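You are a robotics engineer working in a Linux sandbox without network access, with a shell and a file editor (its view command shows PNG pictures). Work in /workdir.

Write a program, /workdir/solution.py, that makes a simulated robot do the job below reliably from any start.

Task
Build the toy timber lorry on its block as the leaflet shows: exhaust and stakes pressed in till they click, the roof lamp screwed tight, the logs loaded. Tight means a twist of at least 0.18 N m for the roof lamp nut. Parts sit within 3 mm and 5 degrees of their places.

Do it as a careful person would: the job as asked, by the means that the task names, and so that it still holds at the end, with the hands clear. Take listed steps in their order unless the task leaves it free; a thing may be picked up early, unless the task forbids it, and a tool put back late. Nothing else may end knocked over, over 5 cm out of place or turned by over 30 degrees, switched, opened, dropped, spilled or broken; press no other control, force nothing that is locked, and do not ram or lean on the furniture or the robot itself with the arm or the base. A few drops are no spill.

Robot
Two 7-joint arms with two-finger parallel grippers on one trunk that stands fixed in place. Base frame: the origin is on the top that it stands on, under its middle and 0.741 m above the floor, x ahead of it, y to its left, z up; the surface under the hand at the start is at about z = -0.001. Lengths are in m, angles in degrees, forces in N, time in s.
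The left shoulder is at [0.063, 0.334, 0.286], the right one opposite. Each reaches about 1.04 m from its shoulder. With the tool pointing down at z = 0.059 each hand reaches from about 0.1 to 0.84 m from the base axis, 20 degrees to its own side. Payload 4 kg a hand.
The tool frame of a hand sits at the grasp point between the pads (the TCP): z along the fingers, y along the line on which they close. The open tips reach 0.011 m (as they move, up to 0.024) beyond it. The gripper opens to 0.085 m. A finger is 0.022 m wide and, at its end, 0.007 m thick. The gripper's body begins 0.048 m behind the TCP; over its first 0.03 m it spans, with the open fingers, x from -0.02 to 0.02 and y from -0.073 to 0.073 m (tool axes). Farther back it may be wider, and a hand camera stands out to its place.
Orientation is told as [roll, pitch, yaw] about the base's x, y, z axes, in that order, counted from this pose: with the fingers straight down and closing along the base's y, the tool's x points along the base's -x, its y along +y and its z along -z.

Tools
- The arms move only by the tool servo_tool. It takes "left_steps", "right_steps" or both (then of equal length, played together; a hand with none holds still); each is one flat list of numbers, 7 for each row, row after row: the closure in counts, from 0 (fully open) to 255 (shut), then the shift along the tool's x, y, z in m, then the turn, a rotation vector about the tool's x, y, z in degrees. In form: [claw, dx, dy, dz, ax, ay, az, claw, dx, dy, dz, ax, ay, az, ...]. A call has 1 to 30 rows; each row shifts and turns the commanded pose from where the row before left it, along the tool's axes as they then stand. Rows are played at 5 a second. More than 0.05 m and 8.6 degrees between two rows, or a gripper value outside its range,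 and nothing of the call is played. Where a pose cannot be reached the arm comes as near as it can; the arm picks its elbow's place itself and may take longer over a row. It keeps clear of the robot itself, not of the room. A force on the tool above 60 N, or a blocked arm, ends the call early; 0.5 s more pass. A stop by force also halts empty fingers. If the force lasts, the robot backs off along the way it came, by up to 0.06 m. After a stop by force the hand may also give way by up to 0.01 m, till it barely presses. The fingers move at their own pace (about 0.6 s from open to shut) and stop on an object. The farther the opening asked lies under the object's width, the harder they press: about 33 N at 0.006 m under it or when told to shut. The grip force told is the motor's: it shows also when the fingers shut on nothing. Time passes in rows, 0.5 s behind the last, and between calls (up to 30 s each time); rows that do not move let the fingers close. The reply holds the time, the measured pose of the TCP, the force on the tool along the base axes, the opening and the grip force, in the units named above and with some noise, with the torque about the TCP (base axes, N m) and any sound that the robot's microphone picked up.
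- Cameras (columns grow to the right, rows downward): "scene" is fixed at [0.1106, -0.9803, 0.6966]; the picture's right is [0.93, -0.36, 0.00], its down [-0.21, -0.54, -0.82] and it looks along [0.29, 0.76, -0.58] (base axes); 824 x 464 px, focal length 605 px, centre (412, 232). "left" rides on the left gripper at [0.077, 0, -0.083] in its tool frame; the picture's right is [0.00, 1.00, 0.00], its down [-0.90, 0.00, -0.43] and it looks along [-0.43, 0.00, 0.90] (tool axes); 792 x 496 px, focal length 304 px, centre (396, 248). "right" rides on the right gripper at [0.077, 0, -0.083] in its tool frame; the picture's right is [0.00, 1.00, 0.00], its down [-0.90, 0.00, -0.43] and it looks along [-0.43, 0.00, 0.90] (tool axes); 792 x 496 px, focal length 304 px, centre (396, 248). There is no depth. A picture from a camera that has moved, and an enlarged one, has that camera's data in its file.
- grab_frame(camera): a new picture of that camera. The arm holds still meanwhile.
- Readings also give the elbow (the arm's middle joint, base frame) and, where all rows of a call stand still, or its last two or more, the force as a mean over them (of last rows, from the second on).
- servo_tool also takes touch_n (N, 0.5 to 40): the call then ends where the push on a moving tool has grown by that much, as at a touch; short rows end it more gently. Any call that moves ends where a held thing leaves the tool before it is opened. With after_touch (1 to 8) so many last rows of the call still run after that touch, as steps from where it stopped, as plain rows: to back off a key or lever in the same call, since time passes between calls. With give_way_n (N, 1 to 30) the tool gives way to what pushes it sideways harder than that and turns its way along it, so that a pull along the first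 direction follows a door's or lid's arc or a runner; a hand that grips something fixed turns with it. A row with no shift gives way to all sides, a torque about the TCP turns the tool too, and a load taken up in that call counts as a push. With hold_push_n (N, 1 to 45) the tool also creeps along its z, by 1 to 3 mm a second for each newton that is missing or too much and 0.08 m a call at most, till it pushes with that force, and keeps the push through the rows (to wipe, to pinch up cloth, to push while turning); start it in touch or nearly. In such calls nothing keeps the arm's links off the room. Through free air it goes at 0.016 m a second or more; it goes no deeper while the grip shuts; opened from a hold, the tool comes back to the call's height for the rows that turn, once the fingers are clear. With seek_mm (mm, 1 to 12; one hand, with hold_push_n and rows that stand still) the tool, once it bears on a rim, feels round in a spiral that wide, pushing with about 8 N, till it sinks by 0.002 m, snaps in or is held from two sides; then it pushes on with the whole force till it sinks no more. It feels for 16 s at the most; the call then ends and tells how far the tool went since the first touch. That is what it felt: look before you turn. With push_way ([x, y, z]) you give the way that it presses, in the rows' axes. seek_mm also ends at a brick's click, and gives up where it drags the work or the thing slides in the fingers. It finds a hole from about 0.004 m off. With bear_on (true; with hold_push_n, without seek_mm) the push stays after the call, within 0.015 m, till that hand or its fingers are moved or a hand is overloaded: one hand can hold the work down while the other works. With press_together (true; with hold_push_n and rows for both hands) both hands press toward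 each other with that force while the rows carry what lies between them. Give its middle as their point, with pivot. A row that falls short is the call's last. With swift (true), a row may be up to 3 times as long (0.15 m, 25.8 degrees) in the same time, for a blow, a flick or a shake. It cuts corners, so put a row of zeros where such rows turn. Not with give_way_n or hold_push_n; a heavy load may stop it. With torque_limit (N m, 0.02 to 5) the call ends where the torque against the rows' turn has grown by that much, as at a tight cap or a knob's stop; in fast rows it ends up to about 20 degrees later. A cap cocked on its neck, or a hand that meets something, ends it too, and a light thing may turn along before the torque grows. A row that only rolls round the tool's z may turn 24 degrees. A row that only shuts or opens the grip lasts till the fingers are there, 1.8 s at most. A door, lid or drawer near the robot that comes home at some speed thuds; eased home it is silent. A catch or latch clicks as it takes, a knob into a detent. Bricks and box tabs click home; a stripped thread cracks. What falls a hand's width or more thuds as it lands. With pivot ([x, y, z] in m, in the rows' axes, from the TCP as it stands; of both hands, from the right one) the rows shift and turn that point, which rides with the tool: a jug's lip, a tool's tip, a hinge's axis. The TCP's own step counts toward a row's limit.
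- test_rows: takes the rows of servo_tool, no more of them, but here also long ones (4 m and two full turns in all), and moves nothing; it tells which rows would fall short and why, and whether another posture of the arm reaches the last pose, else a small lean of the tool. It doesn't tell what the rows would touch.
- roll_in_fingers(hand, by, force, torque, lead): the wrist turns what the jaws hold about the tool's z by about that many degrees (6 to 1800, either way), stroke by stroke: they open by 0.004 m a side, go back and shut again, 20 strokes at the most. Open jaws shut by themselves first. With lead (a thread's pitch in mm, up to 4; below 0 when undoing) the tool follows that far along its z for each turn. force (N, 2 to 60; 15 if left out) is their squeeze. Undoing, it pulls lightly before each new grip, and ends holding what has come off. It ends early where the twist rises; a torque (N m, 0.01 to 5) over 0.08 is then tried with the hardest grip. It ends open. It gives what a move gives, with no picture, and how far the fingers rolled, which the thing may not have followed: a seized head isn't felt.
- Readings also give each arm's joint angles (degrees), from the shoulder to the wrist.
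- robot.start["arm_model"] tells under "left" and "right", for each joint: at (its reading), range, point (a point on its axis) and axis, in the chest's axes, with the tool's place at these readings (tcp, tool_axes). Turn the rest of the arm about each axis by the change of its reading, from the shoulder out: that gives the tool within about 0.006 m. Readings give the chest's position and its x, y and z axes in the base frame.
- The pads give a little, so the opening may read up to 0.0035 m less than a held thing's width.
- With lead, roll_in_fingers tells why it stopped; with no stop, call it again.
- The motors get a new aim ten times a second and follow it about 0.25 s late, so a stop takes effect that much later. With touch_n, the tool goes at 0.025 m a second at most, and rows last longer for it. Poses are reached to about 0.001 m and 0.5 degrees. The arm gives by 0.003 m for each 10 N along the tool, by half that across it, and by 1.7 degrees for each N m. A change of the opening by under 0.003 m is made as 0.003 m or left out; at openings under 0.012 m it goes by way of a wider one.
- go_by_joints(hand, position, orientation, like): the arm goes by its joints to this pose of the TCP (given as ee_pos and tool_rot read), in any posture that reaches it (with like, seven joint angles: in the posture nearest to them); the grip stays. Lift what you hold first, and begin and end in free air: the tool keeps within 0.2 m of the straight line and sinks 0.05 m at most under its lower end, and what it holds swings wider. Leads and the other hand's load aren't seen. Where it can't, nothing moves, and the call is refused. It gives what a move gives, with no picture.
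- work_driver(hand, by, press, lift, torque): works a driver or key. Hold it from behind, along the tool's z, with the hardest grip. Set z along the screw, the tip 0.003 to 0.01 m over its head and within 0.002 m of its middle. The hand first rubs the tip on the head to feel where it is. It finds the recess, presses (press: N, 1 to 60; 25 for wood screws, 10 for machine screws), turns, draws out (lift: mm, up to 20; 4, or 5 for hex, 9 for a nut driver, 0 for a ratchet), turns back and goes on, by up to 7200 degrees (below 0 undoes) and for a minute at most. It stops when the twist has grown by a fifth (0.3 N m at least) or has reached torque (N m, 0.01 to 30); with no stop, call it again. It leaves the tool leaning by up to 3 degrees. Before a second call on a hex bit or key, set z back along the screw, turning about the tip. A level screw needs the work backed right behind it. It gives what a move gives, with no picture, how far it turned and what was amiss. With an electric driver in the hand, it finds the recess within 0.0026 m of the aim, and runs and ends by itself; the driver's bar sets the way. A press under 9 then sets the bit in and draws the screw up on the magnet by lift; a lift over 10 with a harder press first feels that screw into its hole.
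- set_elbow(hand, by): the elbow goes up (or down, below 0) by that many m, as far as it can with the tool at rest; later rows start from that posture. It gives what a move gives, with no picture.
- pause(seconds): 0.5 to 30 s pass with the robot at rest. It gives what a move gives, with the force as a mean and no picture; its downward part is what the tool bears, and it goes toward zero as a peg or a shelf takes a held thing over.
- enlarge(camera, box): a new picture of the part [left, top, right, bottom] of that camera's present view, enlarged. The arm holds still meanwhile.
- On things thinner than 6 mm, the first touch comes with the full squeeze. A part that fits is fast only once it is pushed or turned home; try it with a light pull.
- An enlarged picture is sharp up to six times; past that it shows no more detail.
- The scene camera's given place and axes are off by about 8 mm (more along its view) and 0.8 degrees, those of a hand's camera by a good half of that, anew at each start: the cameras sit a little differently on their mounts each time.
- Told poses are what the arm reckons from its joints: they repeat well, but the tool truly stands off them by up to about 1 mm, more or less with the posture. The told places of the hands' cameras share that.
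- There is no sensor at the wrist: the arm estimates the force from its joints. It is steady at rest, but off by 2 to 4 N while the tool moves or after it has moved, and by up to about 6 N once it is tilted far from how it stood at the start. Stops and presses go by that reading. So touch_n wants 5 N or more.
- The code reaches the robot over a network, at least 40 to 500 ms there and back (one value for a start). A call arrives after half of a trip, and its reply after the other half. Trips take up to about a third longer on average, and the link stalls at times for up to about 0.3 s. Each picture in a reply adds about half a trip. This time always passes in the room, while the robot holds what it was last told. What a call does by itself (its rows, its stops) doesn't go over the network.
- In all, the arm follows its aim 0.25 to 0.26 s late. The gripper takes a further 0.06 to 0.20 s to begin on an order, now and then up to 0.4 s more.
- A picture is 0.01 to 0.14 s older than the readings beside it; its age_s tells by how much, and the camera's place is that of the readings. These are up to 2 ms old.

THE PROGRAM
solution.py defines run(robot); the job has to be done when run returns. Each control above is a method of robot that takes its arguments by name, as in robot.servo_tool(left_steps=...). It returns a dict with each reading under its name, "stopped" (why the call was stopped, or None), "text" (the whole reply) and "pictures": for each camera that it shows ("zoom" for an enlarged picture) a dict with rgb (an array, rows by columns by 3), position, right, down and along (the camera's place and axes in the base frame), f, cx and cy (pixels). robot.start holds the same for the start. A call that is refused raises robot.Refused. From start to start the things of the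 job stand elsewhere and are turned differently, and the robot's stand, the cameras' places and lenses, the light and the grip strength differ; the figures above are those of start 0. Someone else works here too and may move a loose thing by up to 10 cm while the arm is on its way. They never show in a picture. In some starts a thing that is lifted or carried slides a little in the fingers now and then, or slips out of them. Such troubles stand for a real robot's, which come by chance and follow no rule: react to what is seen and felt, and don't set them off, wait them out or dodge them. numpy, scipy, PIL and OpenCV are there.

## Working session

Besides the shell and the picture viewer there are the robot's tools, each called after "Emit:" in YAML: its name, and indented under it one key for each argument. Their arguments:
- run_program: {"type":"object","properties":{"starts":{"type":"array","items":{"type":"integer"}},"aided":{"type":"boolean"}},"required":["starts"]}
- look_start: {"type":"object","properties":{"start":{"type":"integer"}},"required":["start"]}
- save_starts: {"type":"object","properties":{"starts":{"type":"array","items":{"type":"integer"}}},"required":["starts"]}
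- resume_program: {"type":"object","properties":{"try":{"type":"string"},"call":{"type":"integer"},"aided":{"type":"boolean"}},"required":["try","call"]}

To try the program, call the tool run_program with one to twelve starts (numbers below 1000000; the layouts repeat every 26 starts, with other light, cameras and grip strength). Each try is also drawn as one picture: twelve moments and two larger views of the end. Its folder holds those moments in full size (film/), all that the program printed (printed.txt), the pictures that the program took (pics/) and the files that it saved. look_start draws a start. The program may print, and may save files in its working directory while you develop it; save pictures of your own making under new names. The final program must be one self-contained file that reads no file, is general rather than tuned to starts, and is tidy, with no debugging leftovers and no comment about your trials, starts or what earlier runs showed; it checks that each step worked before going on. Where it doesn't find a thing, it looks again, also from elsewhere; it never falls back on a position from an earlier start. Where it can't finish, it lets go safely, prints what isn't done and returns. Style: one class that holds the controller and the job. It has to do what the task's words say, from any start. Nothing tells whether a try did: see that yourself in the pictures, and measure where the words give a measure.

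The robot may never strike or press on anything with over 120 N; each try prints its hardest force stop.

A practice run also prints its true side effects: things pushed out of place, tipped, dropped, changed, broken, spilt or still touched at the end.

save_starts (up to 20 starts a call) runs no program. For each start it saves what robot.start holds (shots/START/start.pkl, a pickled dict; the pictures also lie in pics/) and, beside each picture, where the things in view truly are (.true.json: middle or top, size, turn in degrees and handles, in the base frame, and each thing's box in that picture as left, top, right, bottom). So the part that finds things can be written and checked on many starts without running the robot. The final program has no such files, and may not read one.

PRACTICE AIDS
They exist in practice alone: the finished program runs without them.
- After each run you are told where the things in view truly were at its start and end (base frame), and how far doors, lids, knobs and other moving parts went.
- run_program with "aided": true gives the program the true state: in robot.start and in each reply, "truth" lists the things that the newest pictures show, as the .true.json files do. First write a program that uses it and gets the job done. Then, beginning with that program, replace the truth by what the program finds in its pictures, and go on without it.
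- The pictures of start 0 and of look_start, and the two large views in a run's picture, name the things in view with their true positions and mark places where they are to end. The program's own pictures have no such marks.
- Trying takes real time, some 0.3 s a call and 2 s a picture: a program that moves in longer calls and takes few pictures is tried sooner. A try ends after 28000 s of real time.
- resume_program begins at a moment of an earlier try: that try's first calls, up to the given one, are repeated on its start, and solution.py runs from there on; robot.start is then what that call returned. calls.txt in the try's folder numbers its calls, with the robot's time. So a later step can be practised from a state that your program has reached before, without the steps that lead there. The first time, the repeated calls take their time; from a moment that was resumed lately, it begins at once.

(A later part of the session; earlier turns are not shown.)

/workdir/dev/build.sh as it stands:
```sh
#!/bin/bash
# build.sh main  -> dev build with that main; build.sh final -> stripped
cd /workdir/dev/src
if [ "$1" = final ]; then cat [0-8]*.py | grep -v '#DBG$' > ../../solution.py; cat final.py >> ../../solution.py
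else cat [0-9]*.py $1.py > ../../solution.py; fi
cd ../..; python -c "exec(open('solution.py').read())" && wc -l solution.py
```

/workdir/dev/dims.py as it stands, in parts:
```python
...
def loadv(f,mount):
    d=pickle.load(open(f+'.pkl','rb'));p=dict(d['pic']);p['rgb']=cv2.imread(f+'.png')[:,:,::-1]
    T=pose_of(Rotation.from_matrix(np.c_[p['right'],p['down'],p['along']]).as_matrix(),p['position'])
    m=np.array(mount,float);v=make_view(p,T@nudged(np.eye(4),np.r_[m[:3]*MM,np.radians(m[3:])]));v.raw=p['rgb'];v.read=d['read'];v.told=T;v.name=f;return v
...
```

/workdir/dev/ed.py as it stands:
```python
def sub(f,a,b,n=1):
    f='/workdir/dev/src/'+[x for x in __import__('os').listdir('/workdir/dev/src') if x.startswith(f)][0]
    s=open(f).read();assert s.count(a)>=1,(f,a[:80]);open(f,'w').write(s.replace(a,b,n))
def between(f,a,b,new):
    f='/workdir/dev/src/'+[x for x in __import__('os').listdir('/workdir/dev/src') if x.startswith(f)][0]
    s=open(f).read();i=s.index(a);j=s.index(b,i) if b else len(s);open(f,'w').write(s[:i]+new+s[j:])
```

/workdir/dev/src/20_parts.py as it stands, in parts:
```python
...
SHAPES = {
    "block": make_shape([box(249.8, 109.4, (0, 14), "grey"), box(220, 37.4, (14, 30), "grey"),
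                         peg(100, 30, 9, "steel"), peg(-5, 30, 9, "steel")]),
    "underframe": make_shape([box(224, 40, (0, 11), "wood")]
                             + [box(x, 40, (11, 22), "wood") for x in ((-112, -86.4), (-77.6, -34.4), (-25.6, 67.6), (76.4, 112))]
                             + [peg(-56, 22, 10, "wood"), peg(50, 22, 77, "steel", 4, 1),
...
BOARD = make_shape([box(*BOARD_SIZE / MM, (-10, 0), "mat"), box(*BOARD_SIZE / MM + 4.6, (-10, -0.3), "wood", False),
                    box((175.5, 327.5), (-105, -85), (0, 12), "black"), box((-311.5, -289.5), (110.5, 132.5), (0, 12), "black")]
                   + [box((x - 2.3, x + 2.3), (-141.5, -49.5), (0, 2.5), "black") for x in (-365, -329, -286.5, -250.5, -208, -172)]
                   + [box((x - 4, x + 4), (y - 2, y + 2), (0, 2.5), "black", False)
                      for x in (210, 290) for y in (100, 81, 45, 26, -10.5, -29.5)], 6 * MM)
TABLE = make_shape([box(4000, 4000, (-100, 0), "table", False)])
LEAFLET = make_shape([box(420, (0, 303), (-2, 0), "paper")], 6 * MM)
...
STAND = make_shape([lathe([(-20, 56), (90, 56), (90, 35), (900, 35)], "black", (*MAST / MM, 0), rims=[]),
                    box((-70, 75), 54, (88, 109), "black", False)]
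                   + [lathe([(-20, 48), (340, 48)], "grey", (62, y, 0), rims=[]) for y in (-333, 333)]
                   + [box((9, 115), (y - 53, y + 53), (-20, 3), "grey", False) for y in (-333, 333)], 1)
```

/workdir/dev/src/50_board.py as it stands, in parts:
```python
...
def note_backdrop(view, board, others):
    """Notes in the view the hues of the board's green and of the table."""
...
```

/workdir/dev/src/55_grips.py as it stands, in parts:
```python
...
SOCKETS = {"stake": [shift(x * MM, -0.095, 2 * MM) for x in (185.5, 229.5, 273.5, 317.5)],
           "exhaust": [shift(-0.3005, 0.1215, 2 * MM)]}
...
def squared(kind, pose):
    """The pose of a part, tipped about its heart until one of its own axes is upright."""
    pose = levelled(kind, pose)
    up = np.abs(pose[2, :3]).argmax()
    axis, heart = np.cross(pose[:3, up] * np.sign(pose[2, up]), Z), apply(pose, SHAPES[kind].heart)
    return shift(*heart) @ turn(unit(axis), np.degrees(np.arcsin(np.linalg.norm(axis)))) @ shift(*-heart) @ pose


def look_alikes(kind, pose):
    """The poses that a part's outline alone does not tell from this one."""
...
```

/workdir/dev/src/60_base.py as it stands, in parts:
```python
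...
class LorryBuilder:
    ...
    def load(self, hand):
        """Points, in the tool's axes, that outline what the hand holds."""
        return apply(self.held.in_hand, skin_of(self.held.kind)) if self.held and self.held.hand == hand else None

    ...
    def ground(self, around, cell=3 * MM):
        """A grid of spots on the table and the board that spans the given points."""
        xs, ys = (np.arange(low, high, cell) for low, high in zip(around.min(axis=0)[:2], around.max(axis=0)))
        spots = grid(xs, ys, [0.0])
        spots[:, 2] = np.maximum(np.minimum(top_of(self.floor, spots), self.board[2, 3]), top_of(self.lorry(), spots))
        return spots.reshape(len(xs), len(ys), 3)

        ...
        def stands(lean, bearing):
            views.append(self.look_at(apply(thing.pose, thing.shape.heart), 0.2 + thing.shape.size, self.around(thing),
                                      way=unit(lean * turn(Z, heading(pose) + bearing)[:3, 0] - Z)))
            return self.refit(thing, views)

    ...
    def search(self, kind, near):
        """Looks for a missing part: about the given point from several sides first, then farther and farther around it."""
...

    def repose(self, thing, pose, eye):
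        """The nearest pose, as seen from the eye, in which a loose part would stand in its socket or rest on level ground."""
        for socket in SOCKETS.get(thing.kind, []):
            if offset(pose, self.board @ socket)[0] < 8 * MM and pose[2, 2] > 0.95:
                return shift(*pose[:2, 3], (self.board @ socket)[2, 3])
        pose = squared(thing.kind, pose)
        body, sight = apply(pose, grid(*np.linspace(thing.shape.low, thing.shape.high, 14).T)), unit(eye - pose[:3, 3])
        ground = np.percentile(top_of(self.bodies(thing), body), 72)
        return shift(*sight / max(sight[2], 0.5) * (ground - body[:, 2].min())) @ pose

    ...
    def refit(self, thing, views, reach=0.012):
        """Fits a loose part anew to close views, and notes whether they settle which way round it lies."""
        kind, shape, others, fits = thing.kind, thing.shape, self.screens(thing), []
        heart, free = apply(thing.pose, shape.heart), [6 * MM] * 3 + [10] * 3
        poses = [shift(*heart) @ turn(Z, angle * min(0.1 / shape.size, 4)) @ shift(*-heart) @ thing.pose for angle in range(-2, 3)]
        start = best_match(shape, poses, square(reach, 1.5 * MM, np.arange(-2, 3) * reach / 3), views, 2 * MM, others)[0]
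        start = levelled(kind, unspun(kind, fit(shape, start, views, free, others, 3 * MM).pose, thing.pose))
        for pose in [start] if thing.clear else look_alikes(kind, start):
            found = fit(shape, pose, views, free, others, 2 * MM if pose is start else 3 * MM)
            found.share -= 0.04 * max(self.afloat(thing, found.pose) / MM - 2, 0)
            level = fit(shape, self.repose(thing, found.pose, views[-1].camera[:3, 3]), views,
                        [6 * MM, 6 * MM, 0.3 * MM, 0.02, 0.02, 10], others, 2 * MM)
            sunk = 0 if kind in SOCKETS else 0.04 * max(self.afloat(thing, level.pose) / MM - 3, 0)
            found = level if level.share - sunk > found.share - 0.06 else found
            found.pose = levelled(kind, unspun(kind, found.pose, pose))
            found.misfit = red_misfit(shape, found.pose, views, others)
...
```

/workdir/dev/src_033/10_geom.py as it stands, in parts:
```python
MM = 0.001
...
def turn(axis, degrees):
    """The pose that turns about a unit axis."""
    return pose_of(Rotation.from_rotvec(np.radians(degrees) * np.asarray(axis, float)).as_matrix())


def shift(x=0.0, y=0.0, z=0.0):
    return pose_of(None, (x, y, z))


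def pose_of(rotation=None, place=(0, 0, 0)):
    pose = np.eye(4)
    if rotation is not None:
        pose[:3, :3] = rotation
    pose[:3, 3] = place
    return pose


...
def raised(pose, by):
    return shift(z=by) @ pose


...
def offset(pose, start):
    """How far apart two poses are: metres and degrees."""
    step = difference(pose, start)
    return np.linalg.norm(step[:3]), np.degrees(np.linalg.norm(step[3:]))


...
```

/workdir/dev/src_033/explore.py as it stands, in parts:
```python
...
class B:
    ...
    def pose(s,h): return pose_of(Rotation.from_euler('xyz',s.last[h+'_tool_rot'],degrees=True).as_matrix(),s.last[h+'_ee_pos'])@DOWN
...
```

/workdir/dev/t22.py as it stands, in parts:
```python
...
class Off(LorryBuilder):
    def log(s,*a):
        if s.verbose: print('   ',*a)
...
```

```bash
cd /workdir && cat dev/src/55_grips.py; for r in 021_start4 030_start54 030_start57; do echo $r; grep -E -B2 -A4 "refit (stake|exhaust) \([-0-9. ]+\| -?1[78][0-9]\.[0-9] -?[0-9]\.[0-9] " runs/$r/log.txt | cut -c1-190 | head -24; done
```

```text
# ---------------------------------------------------------------- grips and steps

# Where a part can be pinched: the point between the pads, the closing line, the width there, how far the fingertips
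# may reach beyond the point (best first) and a cost. Lengths are in mm. A makeshift only serves to lay the part anew.
MAKESHIFT = 10
PINCHES = {
    "underframe": [((5, 0, 11), Y, 40, (6, 2), 0), ((-10, 0, 11), Y, 40, (6, 2), 0.7), ((5, 0, 11), Z, 22, (6,), 2),
                   ((50, 0, 55), X, 8, (9, 4), MAKESHIFT)] + [((x, 0, 11), Y, 40, (6, 2), MAKESHIFT) for x in (-56, -98, 94)],
    "wheel set": [((0, 37.85, 15), Y, 13.3, (5.5, 3.5), 0), ((0, 37.85, 0), X, 46, (4,), 6), ((0, 0, 0), X, 8, (9, 5), MAKESHIFT)],
    "deck": [((x, 0, 6), Y, 58, (3.5, 1.5), cost) for x, cost in ((16, 1), (21, 0.5), (27, 0), (11, 1.5), (-25, 4))]
            + [((x, 0, 6), Y, 58, (3.5, 1.5), MAKESHIFT + abs(x) / 30) for x in (-100, -60, 65, 100)],
    "exhaust": [((0, 0, 38), Y, 14, (9, 2.5), 0), ((0, 0, 38), Z, 76, (3,), MAKESHIFT)],
    "bonnet": [((0, 0, 14), Y, 43.9, (5, 1, -3), 0), ((0.5, 0, 14), X, 44.9, (5, 1, -3), 2), ((0, 0, 13.9), Z, 27.8, (5, -3), 2)],
    "cab": [((0, 0, 32), Y, 57.2, (4, -3), 0), ((0, 0, 32), X, 53.3, (4, -3), 2), ((0, 0, 27), Z, 54, (3, -4), 2)],
    "nut": [((0, 0, 7.5), Y, 30, (5, 3), 0), ((0, 0, 10), Y, 30, (3,), 1), ((0, 0, 13), Y, 30, (4,), MAKESHIFT)],
    "stake": [((0, 0, 33), Y, 12, (9, 2.5), 0), ((0, 0, 25), Z, 50, (3,), MAKESHIFT), ((0, 0, 18), Y, 12, (9, 2.5), MAKESHIFT)],
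    "log": [((x, 0, 0), Y, 16.3, (5.3, 3, 1.8), cost) for x, cost in ((0, 0), (12, 1), (40, MAKESHIFT))],
}

# The leaflet's steps: the part, the part that takes it, its place on the block, and how deep it goes in (mm).
STEPS = ([("underframe", "block", (0, 0, 30), 9)] + [("wheel set", "underframe", (x, 0, 45), 14) for x in (72, -30, -82)]
         + [("deck", "underframe", (0, 0, 52), 77), ("exhaust", "deck", (9, -19, 54), 10), ("bonnet", "deck", (96, 0, 64), 9),
            ("cab", "deck", (45.5, 0, 64), 65), ("nut", "cab", (50, 0, 118), 11)]
         + [("stake", "deck", (x, y, 54), 10) for x, y in STAKE_HOLES]
         + [("log", "deck", place, 40) for place in ((-57, -8, 72.2), (-57, 8, 72.2), (-57, 0, 86.2))])
PRESS_FITS, LOOSE_FITS, UPRIGHTS = ("exhaust", "stake"), ("wheel set", "log"), ("exhaust", "stake", "nut")
THREAD, PITCH, TWIST = 12 * MM, 1.5 * MM, 0.26
ORIGINS = {"block": (0, 0, 0), **{kind: place for kind, _, place, _ in STEPS}}
SOCKETS = {"stake": [shift(x * MM, -0.095, 2 * MM) for x in (185.5, 229.5, 273.5, 317.5)],
           "exhaust": [shift(-0.3005, 0.1215, 2 * MM)]}


@lru_cache
def grips_of(kind):
    """The tool poses, in a part's own axes, at which it can be held, with their widths and costs."""
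    grips = []
    for point, closing, width, reaches, cost in PINCHES[kind]:
        ahead = -X if closing is Z else -Z
        straight = pose_of(np.c_[np.cross(closing, ahead), closing, ahead], np.array(point) * MM)
        for tilt, flip, rank, aside in grid(range(0, 360, 15), (0, 180), range(len(reaches)), (0, -8, 8)):
            if aside == 0 or tilt % 90:
                deep = reaches[rank] * MM - finger_reach(width * MM)
                pose = straight @ turn(Y, tilt) @ turn(Z, flip) @ shift(aside * MM, 0, deep)
                grips.append((pose, width * MM, cost + 0.6 * rank + 1.5 * (aside != 0) + 0.4 * (tilt != 0)))
    return SimpleNamespace(**dict(zip(("poses", "widths", "costs"), map(np.array, zip(*grips)))))


@lru_cache
def symmetries(kind):
    """The turns that leave a part as it is."""
    spins = [turn(SPINS[kind], angle) for angle in range(0, 360, 10)] if kind in SPINS else [np.eye(4)]
    return np.array(spins + [spin @ turn(Z, 180) for spin in spins if kind in LOOSE_FITS])


@lru_cache
def skin_of(kind):
    """Points that outline a part."""
    shape = SHAPES[kind]
    return np.r_[shape.edge[evenly(len(shape.edge), 150)], shape.bulges[::4, :3]]


def holds(thing, tools, width):
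    """Whether both pads get a good hold of the part, at each of an array of tool poses."""
    pads = grid((-8 * MM, 0, 8 * MM), (-width / 2, width / 2), [finger_reach(width) - 4.5 * MM], [1])
    points = (pads @ (inverse(thing.pose) @ tools).transpose(0, 2, 1))[..., :3]
    return distance(thing.shape, points.reshape(-1, 3)).reshape(-1, 3, 2).min(axis=1).max(axis=1) < 1.5 * MM


def unspun(kind, pose, like):
    """The same pose of a round part, spun to come as near as it can to another pose."""
    if kind not in SPINS:
        return pose
    return pose @ turn(SPINS[kind], np.degrees(rotvec(inverse(pose) @ like) @ SPINS[kind]))


def levelled(kind, pose):
    """The same pose of a round part, spun so that one of its own axes lies level."""
    if kind not in SPINS or abs(pose[2, :3] @ SPINS[kind]) > 0.999:
        return pose
    across = X if SPINS[kind] is Y else Y
    angle = np.degrees(np.arctan2(-pose[2, :3] @ across, pose[2, :3] @ np.cross(SPINS[kind], across)))
    return pose @ turn(SPINS[kind], (angle + 90) % 180 - 90)


def squared(kind, pose):
    """The pose of a part, tipped about its heart until one of its own axes is upright."""
    pose = levelled(kind, pose)
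    up = np.abs(pose[2, :3]).argmax()
    axis, heart = np.cross(pose[:3, up] * np.sign(pose[2, up]), Z), apply(pose, SHAPES[kind].heart)
    return shift(*heart) @ turn(unit(axis), np.degrees(np.arcsin(np.linalg.norm(axis)))) @ shift(*-heart) @ pose


def look_alikes(kind, pose):
    """The poses that a part's outline alone does not tell from this one."""
    quarters, over = [turn(Z, angle) for angle in (0, 90, 180, 270)], [np.eye(4), turn(Y, 180)]
    turns = {"nut": over + [turn(Y, 90), turn(Y, -90), turn(X, 90), turn(X, -90)], "stake": over, "exhaust": over,
             "block": quarters[::2], "underframe": quarters[::2], "deck": [a @ b for a in over for b in quarters[::2]],
             "bonnet": [a @ b for a in over for b in quarters], "cab": [a @ b for a in FACES for b in quarters]}
    centre = shift(0, 0, 6 * MM) if kind == "deck" else shift(*SHAPES[kind].centre)
    return [pose @ centre @ one @ inverse(centre) for one in turns.get(kind, [np.eye(4)])]


def merged(placed):
    """One shape made of (shape, place) pairs."""
    whole = SimpleNamespace(**{name: np.concatenate([getattr(shape, name) for shape, _ in placed])
                               for name in ("half", "radial", "radius", "paint", "along")})
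    whole.middle, whole.edge = (np.vstack([getattr(shape, name) + place for shape, place in placed]) for name in ("middle", "edge"))
    whole.bulges = np.vstack([shape.bulges + np.r_[place, np.zeros(11)] for shape, place in placed])
    return with_bounds(whole)
021_start4
[452 937s c72] refit stake (386.1 -381.3 4.6 | 0.0 -4.2 95.4) share 0.32 colour 0.51 [(-12, 0), (-13, 0)] err [18.2 -6.1 18.5] yaw -10 tilt 90
[452 937s c72] found stake (357.4 -380.7 3.4 | 0.1 -1.1 0.0) False err [-11.1  -3.7  17.4] yaw -105 tilt 90
[455 940s c73] refit stake (347.1 -383.5 53.5 | -180.0 0.0 -126.3) share 0.20 colour 0.22 [(-26, 0), (-28, 0)] err [26.1 -2.5 -3.5] yaw 129 tilt 0
[458 944s c74] found stake (343.8 -384.3 9.4 | 88.3 85.5 103.5) False err [-0.1 -0.8 -1.6] yaw -1 tilt 90
[462 951s c74] refit stake (343.5 -384.3 10.0 | -0.0 90.0 15.2) share 0.97 colour 0.67 [(40, 0), (7, 0)] err [-0.4 -0.8 -1. ] yaw -90 tilt 90
[462 951s c74] TROUBLE the stake slipped out 
[462 951s c74] plan stake NONE
030_start54
[724 1683s c100] DROPPED stake [0.248 0.005 0.202]
[729 1690s c102] found stake (345.6 1.5 71.7 | -0.0 -3.7 -14.0) False err [-7.  28.9  2.6] yaw 167 tilt 0
[733 1697s c102] refit stake (345.0 -8.2 161.7 | 180.0 0.0 -112.3) share 0.73 new 0.75 rating 0.79 [(20, 0), (14, 0)] err [-6.  18.8 10.7] yaw -50 tilt 0
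[733 1697s c102] TROUBLE the stake slipped out 
[733 1697s c102] plan stake NONE
[736 1701s c102] refit stake (348.2 -16.7 155.0 | -180.0 2.2 -87.8) share 0.79 new 0.81 rating 0.87 [(26, 0)] err [-2.9 11.3  4. ] yaw -26 tilt 0
[740 1709s c103] refit stake (357.0 -6.3 147.2 | -177.8 -0.3 -87.9) share 0.45 new 0.52 rating 0.50 [(-7, 0)] err [ 6.9 20.6 -3.8] yaw -26 tilt 0
[743 1714s c103] found stake (247.9 3.4 3.3 | 0.4 -0.0 -5.8) False err [-0.2  0.2 -0.7] yaw -21 tilt 1
[747 1721s c103] refit stake (248.4 3.6 2.7 | 0.0 0.0 -5.8) share 0.99 new 0.99 rating 1.14 [(34, 0), (11, 0)] err [ 0.4  0.5 -1.3] yaw -21 tilt 1
[747 1721s c103] TROUBLE the stake is not where it was 
[747 1721s c104] plan stake left 0.9 grip (0.0 0.0 49.0 | 180.0 0.0 180.0) pick (248.4 3.5 51.8 | 180.0 -0.0 154.2) put (305.7 -25.4 106.8 | -180.0 0.1 -122.0) 26
030_start57
[733 1629s c164] refit stake (345.0 14.1 39.1 | -0.0 7.8 -73.7) share 0.41 new 0.43 rating 0.66 [(-1, 0), (-15, 0)] err [-5.  -3.2 16.9] yaw -171 tilt 146
[733 1629s c165] found stake (338.2 -6.5 111.4 | -1.8 1.3 5.2) False err [2.7 5.3 6.4] yaw 105 tilt 0
[736 1633s c165] refit stake (332.7 3.6 171.5 | 180.0 8.0 -87.0) share 0.66 new 0.73 rating 0.72 [(18, 0), (13, 0)] err [-3.4 18.1 16.8] yaw 13 tilt 0
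[739 1637s c166] found stake (350.8 2.3 23.6 | -3.1 -2.2 -12.6) False err [ -0.9 -10.2   1.5] yaw -110 tilt 146
[743 1643s c166] refit stake (340.8 2.9 23.3 | -0.0 8.9 -11.3) share 0.52 new 0.56 rating 0.77 [(1, 0), (-1, 0)] err [ -6.4 -11.8   1. ] yaw -108 tilt 146
[743 1643s c166] TROUBLE the stake is not where it was 
[743 1643s c187] plan stake NONE
```

```bash
cd /workdir && cat dev/t46.py; head -30 runs/043_start121/log.txt | cut -c1-200
```

```text
# t46.py RUN clock0 clock1 KIND x y : tumbled search on saved views, scene from the log
from t22 import *
import re,warnings;warnings.filterwarnings('ignore',message='Gimbal')
def parse(s):
    a=[float(x) for x in s.replace('|',' ').split()];return pose_of(Rotation.from_euler('xyz',a[3:],degrees=True).as_matrix(),np.array(a[:3])*MM)
run,c0,c1,kind=sys.argv[1:5];L=open(f'../runs/{run}/log.txt').read()
b=Off(SimpleNamespace(start=pickle.load(open('/workdir/shots/0/start.pkl','rb'))));b.verbose=True;b.error=lambda *a:''
b.board=parse(re.search(r'\] board \((.*?)\)',L)[1]);b.floor=[(BOARD,b.board),(TABLE,raised(b.board,-.01))];b.fixtures=[(STAND,np.eye(4)),(LEAFLET,b.board@shift(0,.193,-.004)@turn(X,60.4))]+b.floor
N=lambda k,P,pl=False:b.things.append(SimpleNamespace(kind=k,shape=SHAPES[k],pose=P,placed=pl,clear=False,tries=0))
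N('block',parse(re.findall(r'refit block \((.*?)\)',L)[-1]),True)
n=len([1 for c in re.findall(r'\[\d+ (\d+)s c\d+\] === STEP',L) if int(c)<float(c0)])-1
for st in b.steps[:n]: N(st.kind,b.seat(st),True)
if n<5 and kind!='deck': N('deck',parse(re.search(r'found deck \((.*?)\)',L)[1]))
V=[loadv(f) for f in sorted(glob.glob(f'../runs/{run}/v*.pkl')) if float(c0)<=pickle.load(open(f,'rb'))['read']['clock']<=float(c1)][:3]
for v in V: note_backdrop(v,b.board,b.fixtures[:2])
t=time.time();F=[tumbled(kind,V,np.r_[float(sys.argv[5]),float(sys.argv[6]),b.board[2,3]],b.screens())];print('%.1fs'%(time.time()-t))
for f in F[:6]: print(pp(f.pose),'%.2f %.2f'%(f.share,f.rating))
sheet([overlay(v,[(SHAPES[kind],F[0].pose)],b.screens()) for v in V],3,.55)
[8 20s c1] pads right [-2.051  1.481  1.387 -0.176 -0.062  0.302] 0.9777481993600651 0.9660579724586327
[13 34s c1] pads left [-1.162 -0.615 -1.426 -0.153  0.03   0.093] 0.9657627760708322 0.8415756119889626
[13 34s c1] board [ 0.36 -0.03  0.01] [ -0.  -0. -96.]
[17 45s c2] board [ 0.36 -0.03  0.01] [ -0.  -0. -96.]
[23 62s c2] board [ 0.36 -0.03  0.01] [ -0.  -0. -96.]
[26 67s c2] board [ 0.36 -0.03  0.01] [ -0.  -0. -96.]
[29 72s c2] board [ 0.36 -0.03  0.01] [ -0.  -0. -96.]
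[32 76s c3] board [ 0.36 -0.03  0.01] [ -0.  -0. -96.]
[37 92s c3] board [ 0.36 -0.03  0.01] [ -0.  -0. -96.]
[37 92s c4] board (356.7 -36.2 2.0 | -0.0 0.0 -95.0) 0.9035060992473687 leaflet (-56.3 188.8 -5.1 | 60.3 0.0 1.5) 0.9952522272530042
[37 92s c7] found block (340.7 -35.0 0.1 | 0.2 -0.1 85.0) True 
[37 92s c11] found deck (235.3 -24.7 3.1 | 0.5 0.0 85.0) True 
[37 92s c14] found underframe (468.7 -22.5 2.3 | 0.2 -0.0 83.5) True 
[37 92s c16] found bonnet (438.5 161.2 2.9 | 0.2 0.8 -20.7) True 
[37 92s c19] found cab (391.3 317.9 4.5 | -0.9 -0.2 79.8) True 
[37 92s c24] found wheel set (317.1 411.0 22.8 | 7.4 0.1 148.4) True 
[37 92s c24] found wheel set (193.0 288.3 19.1 | -0.8 -17.3 3.4) True 
[37 92s c24] found wheel set (293.2 315.4 26.5 | -0.5 1.5 84.9) True 
[37 92s c29] found log (135.1 -132.9 0.3 | -18.1 0.1 69.5) True 
[37 92s c29] found log (378.8 -293.9 8.9 | -9.3 -0.6 7.4) True 
[37 92s c29] found log (144.4 -266.6 -0.7 | 17.1 -0.1 88.0) True 
[37 92s c33] found nut (518.7 166.2 3.5 | 0.1 -1.2 3.8) True 
[37 92s c33] found stake (244.7 -212.3 3.8 | -0.1 -0.0 -95.0) True 
[37 92s c33] found stake (241.0 -255.7 4.0 | -0.1 0.0 -95.0) True 
[37 92s c33] found stake (237.4 -300.3 4.0 | -0.0 -0.2 -95.0) True 
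[37 92s c33] found stake (234.0 -343.0 4.0 | -0.0 -0.0 -95.0) True 
[37 92s c33] found exhaust (504.4 252.8 4.3 | -0.3 -0.1 -95.0) True 
[41 130s c34] refit block (343.1 -34.9 2.0 | 0.0 0.0 85.0) share 0.95 new 0.94 rating 1.20 [(222, 0), (190, 0)] 
[45 137s c34] refit block (342.0 -34.4 1.3 | 0.0 -0.0 85.0) share 0.97 new 0.98 rating 1.22 [(465, 0)] 
[45 137s c34] === STEP underframe [0.   0.   0.03]
```

```bash
cd /workdir/dev && cp -r src src_043 && PYTHONPATH=. python - <<'E'
from ed import *
between('60','    def repose(self','        pose = squared(thing.kind, pose)','''    def sockets_at(self, kind, pose):
        """The socket on the board, if any, in which a part at this pose stands."""
        sockets = [self.board @ socket for socket in SOCKETS.get(kind, [])]
        return [socket for socket in sockets if offset(pose, socket)[0] < 8 * MM and pose[2, 2] > 0.95]

    def repose(self, thing, pose, eye):
        """The nearest pose, as seen from the eye, in which a loose part would stand in its socket or rest on level ground."""
        for socket in self.sockets_at(thing.kind, pose):
            return shift(*pose[:2, 3], socket[2, 3])
''')
sub('60','for pose in [start] if thing.clear else look_alikes(kind, start):','for pose in [start] if thing.clear or self.sockets_at(kind, thing.pose) else look_alikes(kind, start):')
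E
cat t22.py; cat > t57.py <<'E'
# all first close looks at socketed parts, refitted offline
from t22 import *
import re,warnings;warnings.filterwarnings('ignore',message='Gimbal')
def parse(s):
    a=[float(x) for x in s.replace('|',' ').split()];return pose_of(Rotation.from_euler('xyz',a[3:],degrees=True).as_matrix(),np.array(a[:3])*MM)
for run in sys.argv[1:]:
    L=open(f'../runs/{run}/log.txt').read()
    b=Off(SimpleNamespace(start=pickle.load(open('/workdir/shots/0/start.pkl','rb'))));b.verbose=True;b.error=lambda *a:''
    b.board=parse(re.search(r'\] board \((.*?)\)',L)[1]);b.floor=[(BOARD,b.board),(TABLE,raised(b.board,-.01))];b.fixtures=[(STAND,np.eye(4)),(LEAFLET,b.board@shift(0,.193,-.004)@turn(X,60.4))]+b.floor
    clocks={f:pickle.load(open(f,'rb'))['read']['clock'] for f in sorted(glob.glob(f'../runs/{run}/v*.pkl'))}
    for m in re.finditer(r'STEP (stake|exhaust).*\n.*pick \((.*?)\).*\n\[\d+ (\d+)s c\d+\] refit',L):
        kind,pick,c=m[1],parse(m[2]),int(m[3])
        P=min([parse(s) for s in re.findall(r'found %s \((.*?)\) True'%kind,L)],key=lambda P:offset(P,pick)[0])
        b.things=[SimpleNamespace(kind=kind,shape=SHAPES[kind],pose=P,placed=False,clear=False,tries=0)]
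        v=loadv(min(clocks,key=lambda f:abs(clocks[f]-c)));note_backdrop(v,b.board,b.fixtures[:2])
        print(run,b.refit(b.things[0],[v]))
E
python t57.py 043_start121 043_start112 043_start113 043_start114 2>&1 | cut -c1-170
```

```text
# offline planning on true layouts
from lib import *
class Off(LorryBuilder):
    def log(s,*a):
        if s.verbose: print('   ',*a)
def make(s):
    st=pickle.load(open(f'/workdir/shots/{s}/start.pkl','rb'));R=SimpleNamespace(start=st);b=Off(R);b.verbose=False;T=shot_truth(s);b.board=true_board(T)
    b.floor=[(BOARD,b.board),(TABLE,raised(b.board,-.01))];b.fixtures=[(STAND,np.eye(4)),(LEAFLET,b.board@shift(0,.193,-.004)@turn(X,60.4))]+b.floor
    for t in T:
        if t['name'] in NAMES:
            k,P=truth_pose(t)
            if k not in('nut','wheel set') and 5<t['tilt']<40 and k!='log': pass
            b.things.append(SimpleNamespace(kind=k,shape=SHAPES[k],pose=P,placed=k=='block',clear=True,tries=0,t=t))
    if not b.of_kind('exhaust'): b.things.append(SimpleNamespace(kind='exhaust',shape=SHAPES['exhaust'],pose=b.board@SOCKETS['exhaust'][0],placed=False,t={'tilt':0}))
    return b
if __name__=='__main__':
  for s in map(int,sys.argv[1:]):
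    b=make(s);out=[];t0=time.time()
    for step in b.steps:
        loose=sorted([t for t in b.of_kind(step.kind) if not t.placed],key=lambda t:offset(t.pose,b.seat(step))[0])
        if not loose:
            out.append(step.kind[:3]+'?');th=SimpleNamespace(kind=step.kind,shape=SHAPES[step.kind]);b.things.append(th)
        else:
            for th in loose:
                p=b.plan(th,b.seat_wish(step))
                if p: break
            if p: out.append('%s%s%.0f'%(step.kind[:3],p.hand[0].upper(),p.cost))
            else:
                th=loose[0];p=b.plan(th,b.rest_wish(th,2,symmetries(th.kind)[::9]));out.append('%s**%s(t%d)'%(step.kind[:3],p and round(p.cost),th.t['tilt']))
        th.pose=b.seat(step);th.placed=True
    print(s,'%.0fs'%(time.time()-t0),' '.join(out),flush=True)
    refit exhaust [503.5 252.1   4.1] [ -0.   0. -95.] share 0.94 new 0.95 rating 1.19 [(49, 0)] 
043_start121 True
    refit stake [ 245.7 -210.8    4. ] [ -0.   0. -95.] share 0.97 new 0.97 rating 1.22 [(33, 0)] 
043_start121 True
    refit stake [ 241.3 -254.9    4.1] [ -0.   0. -95.] share 0.97 new 0.97 rating 1.22 [(33, 0)] 
043_start121 True
    refit stake [ 237.8 -298.4    4. ] [ -0.   0. -95.] share 0.95 new 0.97 rating 1.20 [(31, 0)] 
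043_start121 True
    refit stake [ 234.  -342.7    4. ] [  0.  -0. -95.] share 0.70 new 0.70 rating 0.95 [(6, 0)] 
043_start121 True
    refit exhaust [535.9 414.2   6.9] [ -0.   0. -98.] share 0.95 new 0.96 rating 1.20 [(50, 0)] 
043_start112 True
    refit stake [252.9 -34.7   6.8] [  0.  -0. -98.] share 0.96 new 0.98 rating 1.21 [(32, 0)] 
043_start112 True
    refit stake [246.8 -78.2   6.8] [  0.  -0. -98.] share 0.98 new 0.99 rating 1.23 [(33, 0)] 
043_start112 True
    refit stake [ 240.9 -122.1    7.1] [  0.  -0. -98.] share 0.97 new 0.98 rating 1.22 [(32, 0)] 
043_start112 True
    refit stake [ 234.8 -165.5    7. ] [  0.  -0. -98.] share 0.97 new 0.97 rating 1.22 [(32, 0)] 
043_start112 True
    refit exhaust [537.6 355.2   4.4] [   0.     0.  -100.5] share 0.93 new 0.92 rating 1.18 [(48, 0)] 
043_start113 True
    refit stake [235.7 -82.1   4.3] [  -0.     0.  -100.5] share 0.97 new 0.97 rating 1.22 [(32, 0)] 
043_start113 True
    refit stake [ 227.7 -125.4    4.3] [  -0.    -0.  -100.5] share 0.96 new 0.98 rating 1.21 [(32, 0)] 
043_start113 True
    refit stake [ 220.1 -168.4    4.3] [  -0.     0.  -100.5] share 0.99 new 0.99 rating 1.24 [(34, 0)] 
043_start113 True
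    refit stake [ 211.9 -211.5    4.3] [  -0.    -0.  -100.5] share 0.95 new 0.96 rating 1.20 [(31, 0)] 
043_start113 True
    refit exhaust [422.7 138.8  10.1] [ -0.    0.  -82.9] share 0.93 new 0.95 rating 1.18 [(49, 0)] 
043_start114 True
    refit stake [ 266.9 -368.3    9.9] [ -0.    0.  -82.9] share 0.98 new 0.98 rating 1.23 [(33, 0)] 
043_start114 True
    refit stake [ 272.6 -412.1    9.8] [ -0.    0.  -82.9] share 0.99 new 0.99 rating 1.24 [(34, 0)] 
043_start114 True
    refit stake [ 278.2 -456.7   10.4] [  0.    0.  -82.9] share 0.97 new 0.97 rating 1.22 [(33, 0)] 
043_start114 True
    refit stake [ 284.3 -499.8   10.3] [ -0.   -0.  -82.9] share 0.97 new 0.96 rating 1.22 [(32, 0)] 
043_start114 True
```

```bash
cd /workdir && dev/build.sh final && python dev/scan.py; head -20 solution.py; tail -32 solution.py; grep -n "open(\|pickle\|truth\|DBG\|self.log\|import " solution.py; cp solution.py dev/final_044.py
```

```text
2200 solution.py
unused def __init__
attrs never read set()
long []
['def footprint(shape, pose, cell):', '        inside = footprint(shape, turn(Z, yaw) @ rest, cell)', '            least = cv2.erode(room, footprint(thing.shape, rest, cell), borderType=cv2.BORDER_CONSTANT, borderValue=0).ravel()', '        print("Not done: " + ", ".join(undone) if undone else "The lorry is built and loaded.")']
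"""Builds the toy timber lorry on its block."""

from functools import lru_cache
from types import SimpleNamespace

import cv2
import numpy as np
from scipy.spatial.distance import cdist
from scipy.spatial.transform import Rotation

MM = 0.001
X, Y, Z = np.eye(3)


# ---------------------------------------------------------------- poses

def turn(axis, degrees):
    """The pose that turns about a unit axis."""
    return pose_of(Rotation.from_rotvec(np.radians(degrees) * np.asarray(axis, float)).as_matrix())

            except (Trouble, ValueError, IndexError, cv2.error) as trouble:
                self.trouble = str(trouble)
                tries -= 3 * isinstance(trouble, Unseen)
        return done()

    def get_ready(self):
        """Sets up the cameras and finds the block and the parts."""
        self.things = []
        self.wake()
        self.survey()
        for kind in COUNTS:
            self.persist(lambda: self.search(kind, self.board[:3, 3]), lambda: not self.missing(kind), self.missing(kind))
        for block in self.of_kind("block"):
            self.inspect(block)
            block.placed = True

    def build(self):
        if self.persist(self.get_ready, lambda: any(thing.placed for thing in self.things), 3):
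            for step in self.steps:
                if not self.persist(lambda: self.mount(step), lambda: step.part, 14):
                    step.doubt = self.trouble
                    break
        self.persist(lambda: [self.park(hand) for hand in HANDS], lambda: len(self.parked) == 2, 4)
        self.report()

    def report(self):
        undone = [f"{step.kind} ({step.doubt})" if step.doubt else step.kind for step in self.steps if step.doubt or not step.part]
        print("Not done: " + ", ".join(undone) if undone else "The lorry is built and loaded.")


def run(robot):
    LorryBuilder(robot).build()
3:from functools import lru_cache
4:from types import SimpleNamespace
6:import cv2
7:import numpy as np
8:from scipy.spatial.distance import cdist
9:from scipy.spatial.transform import Rotation
```

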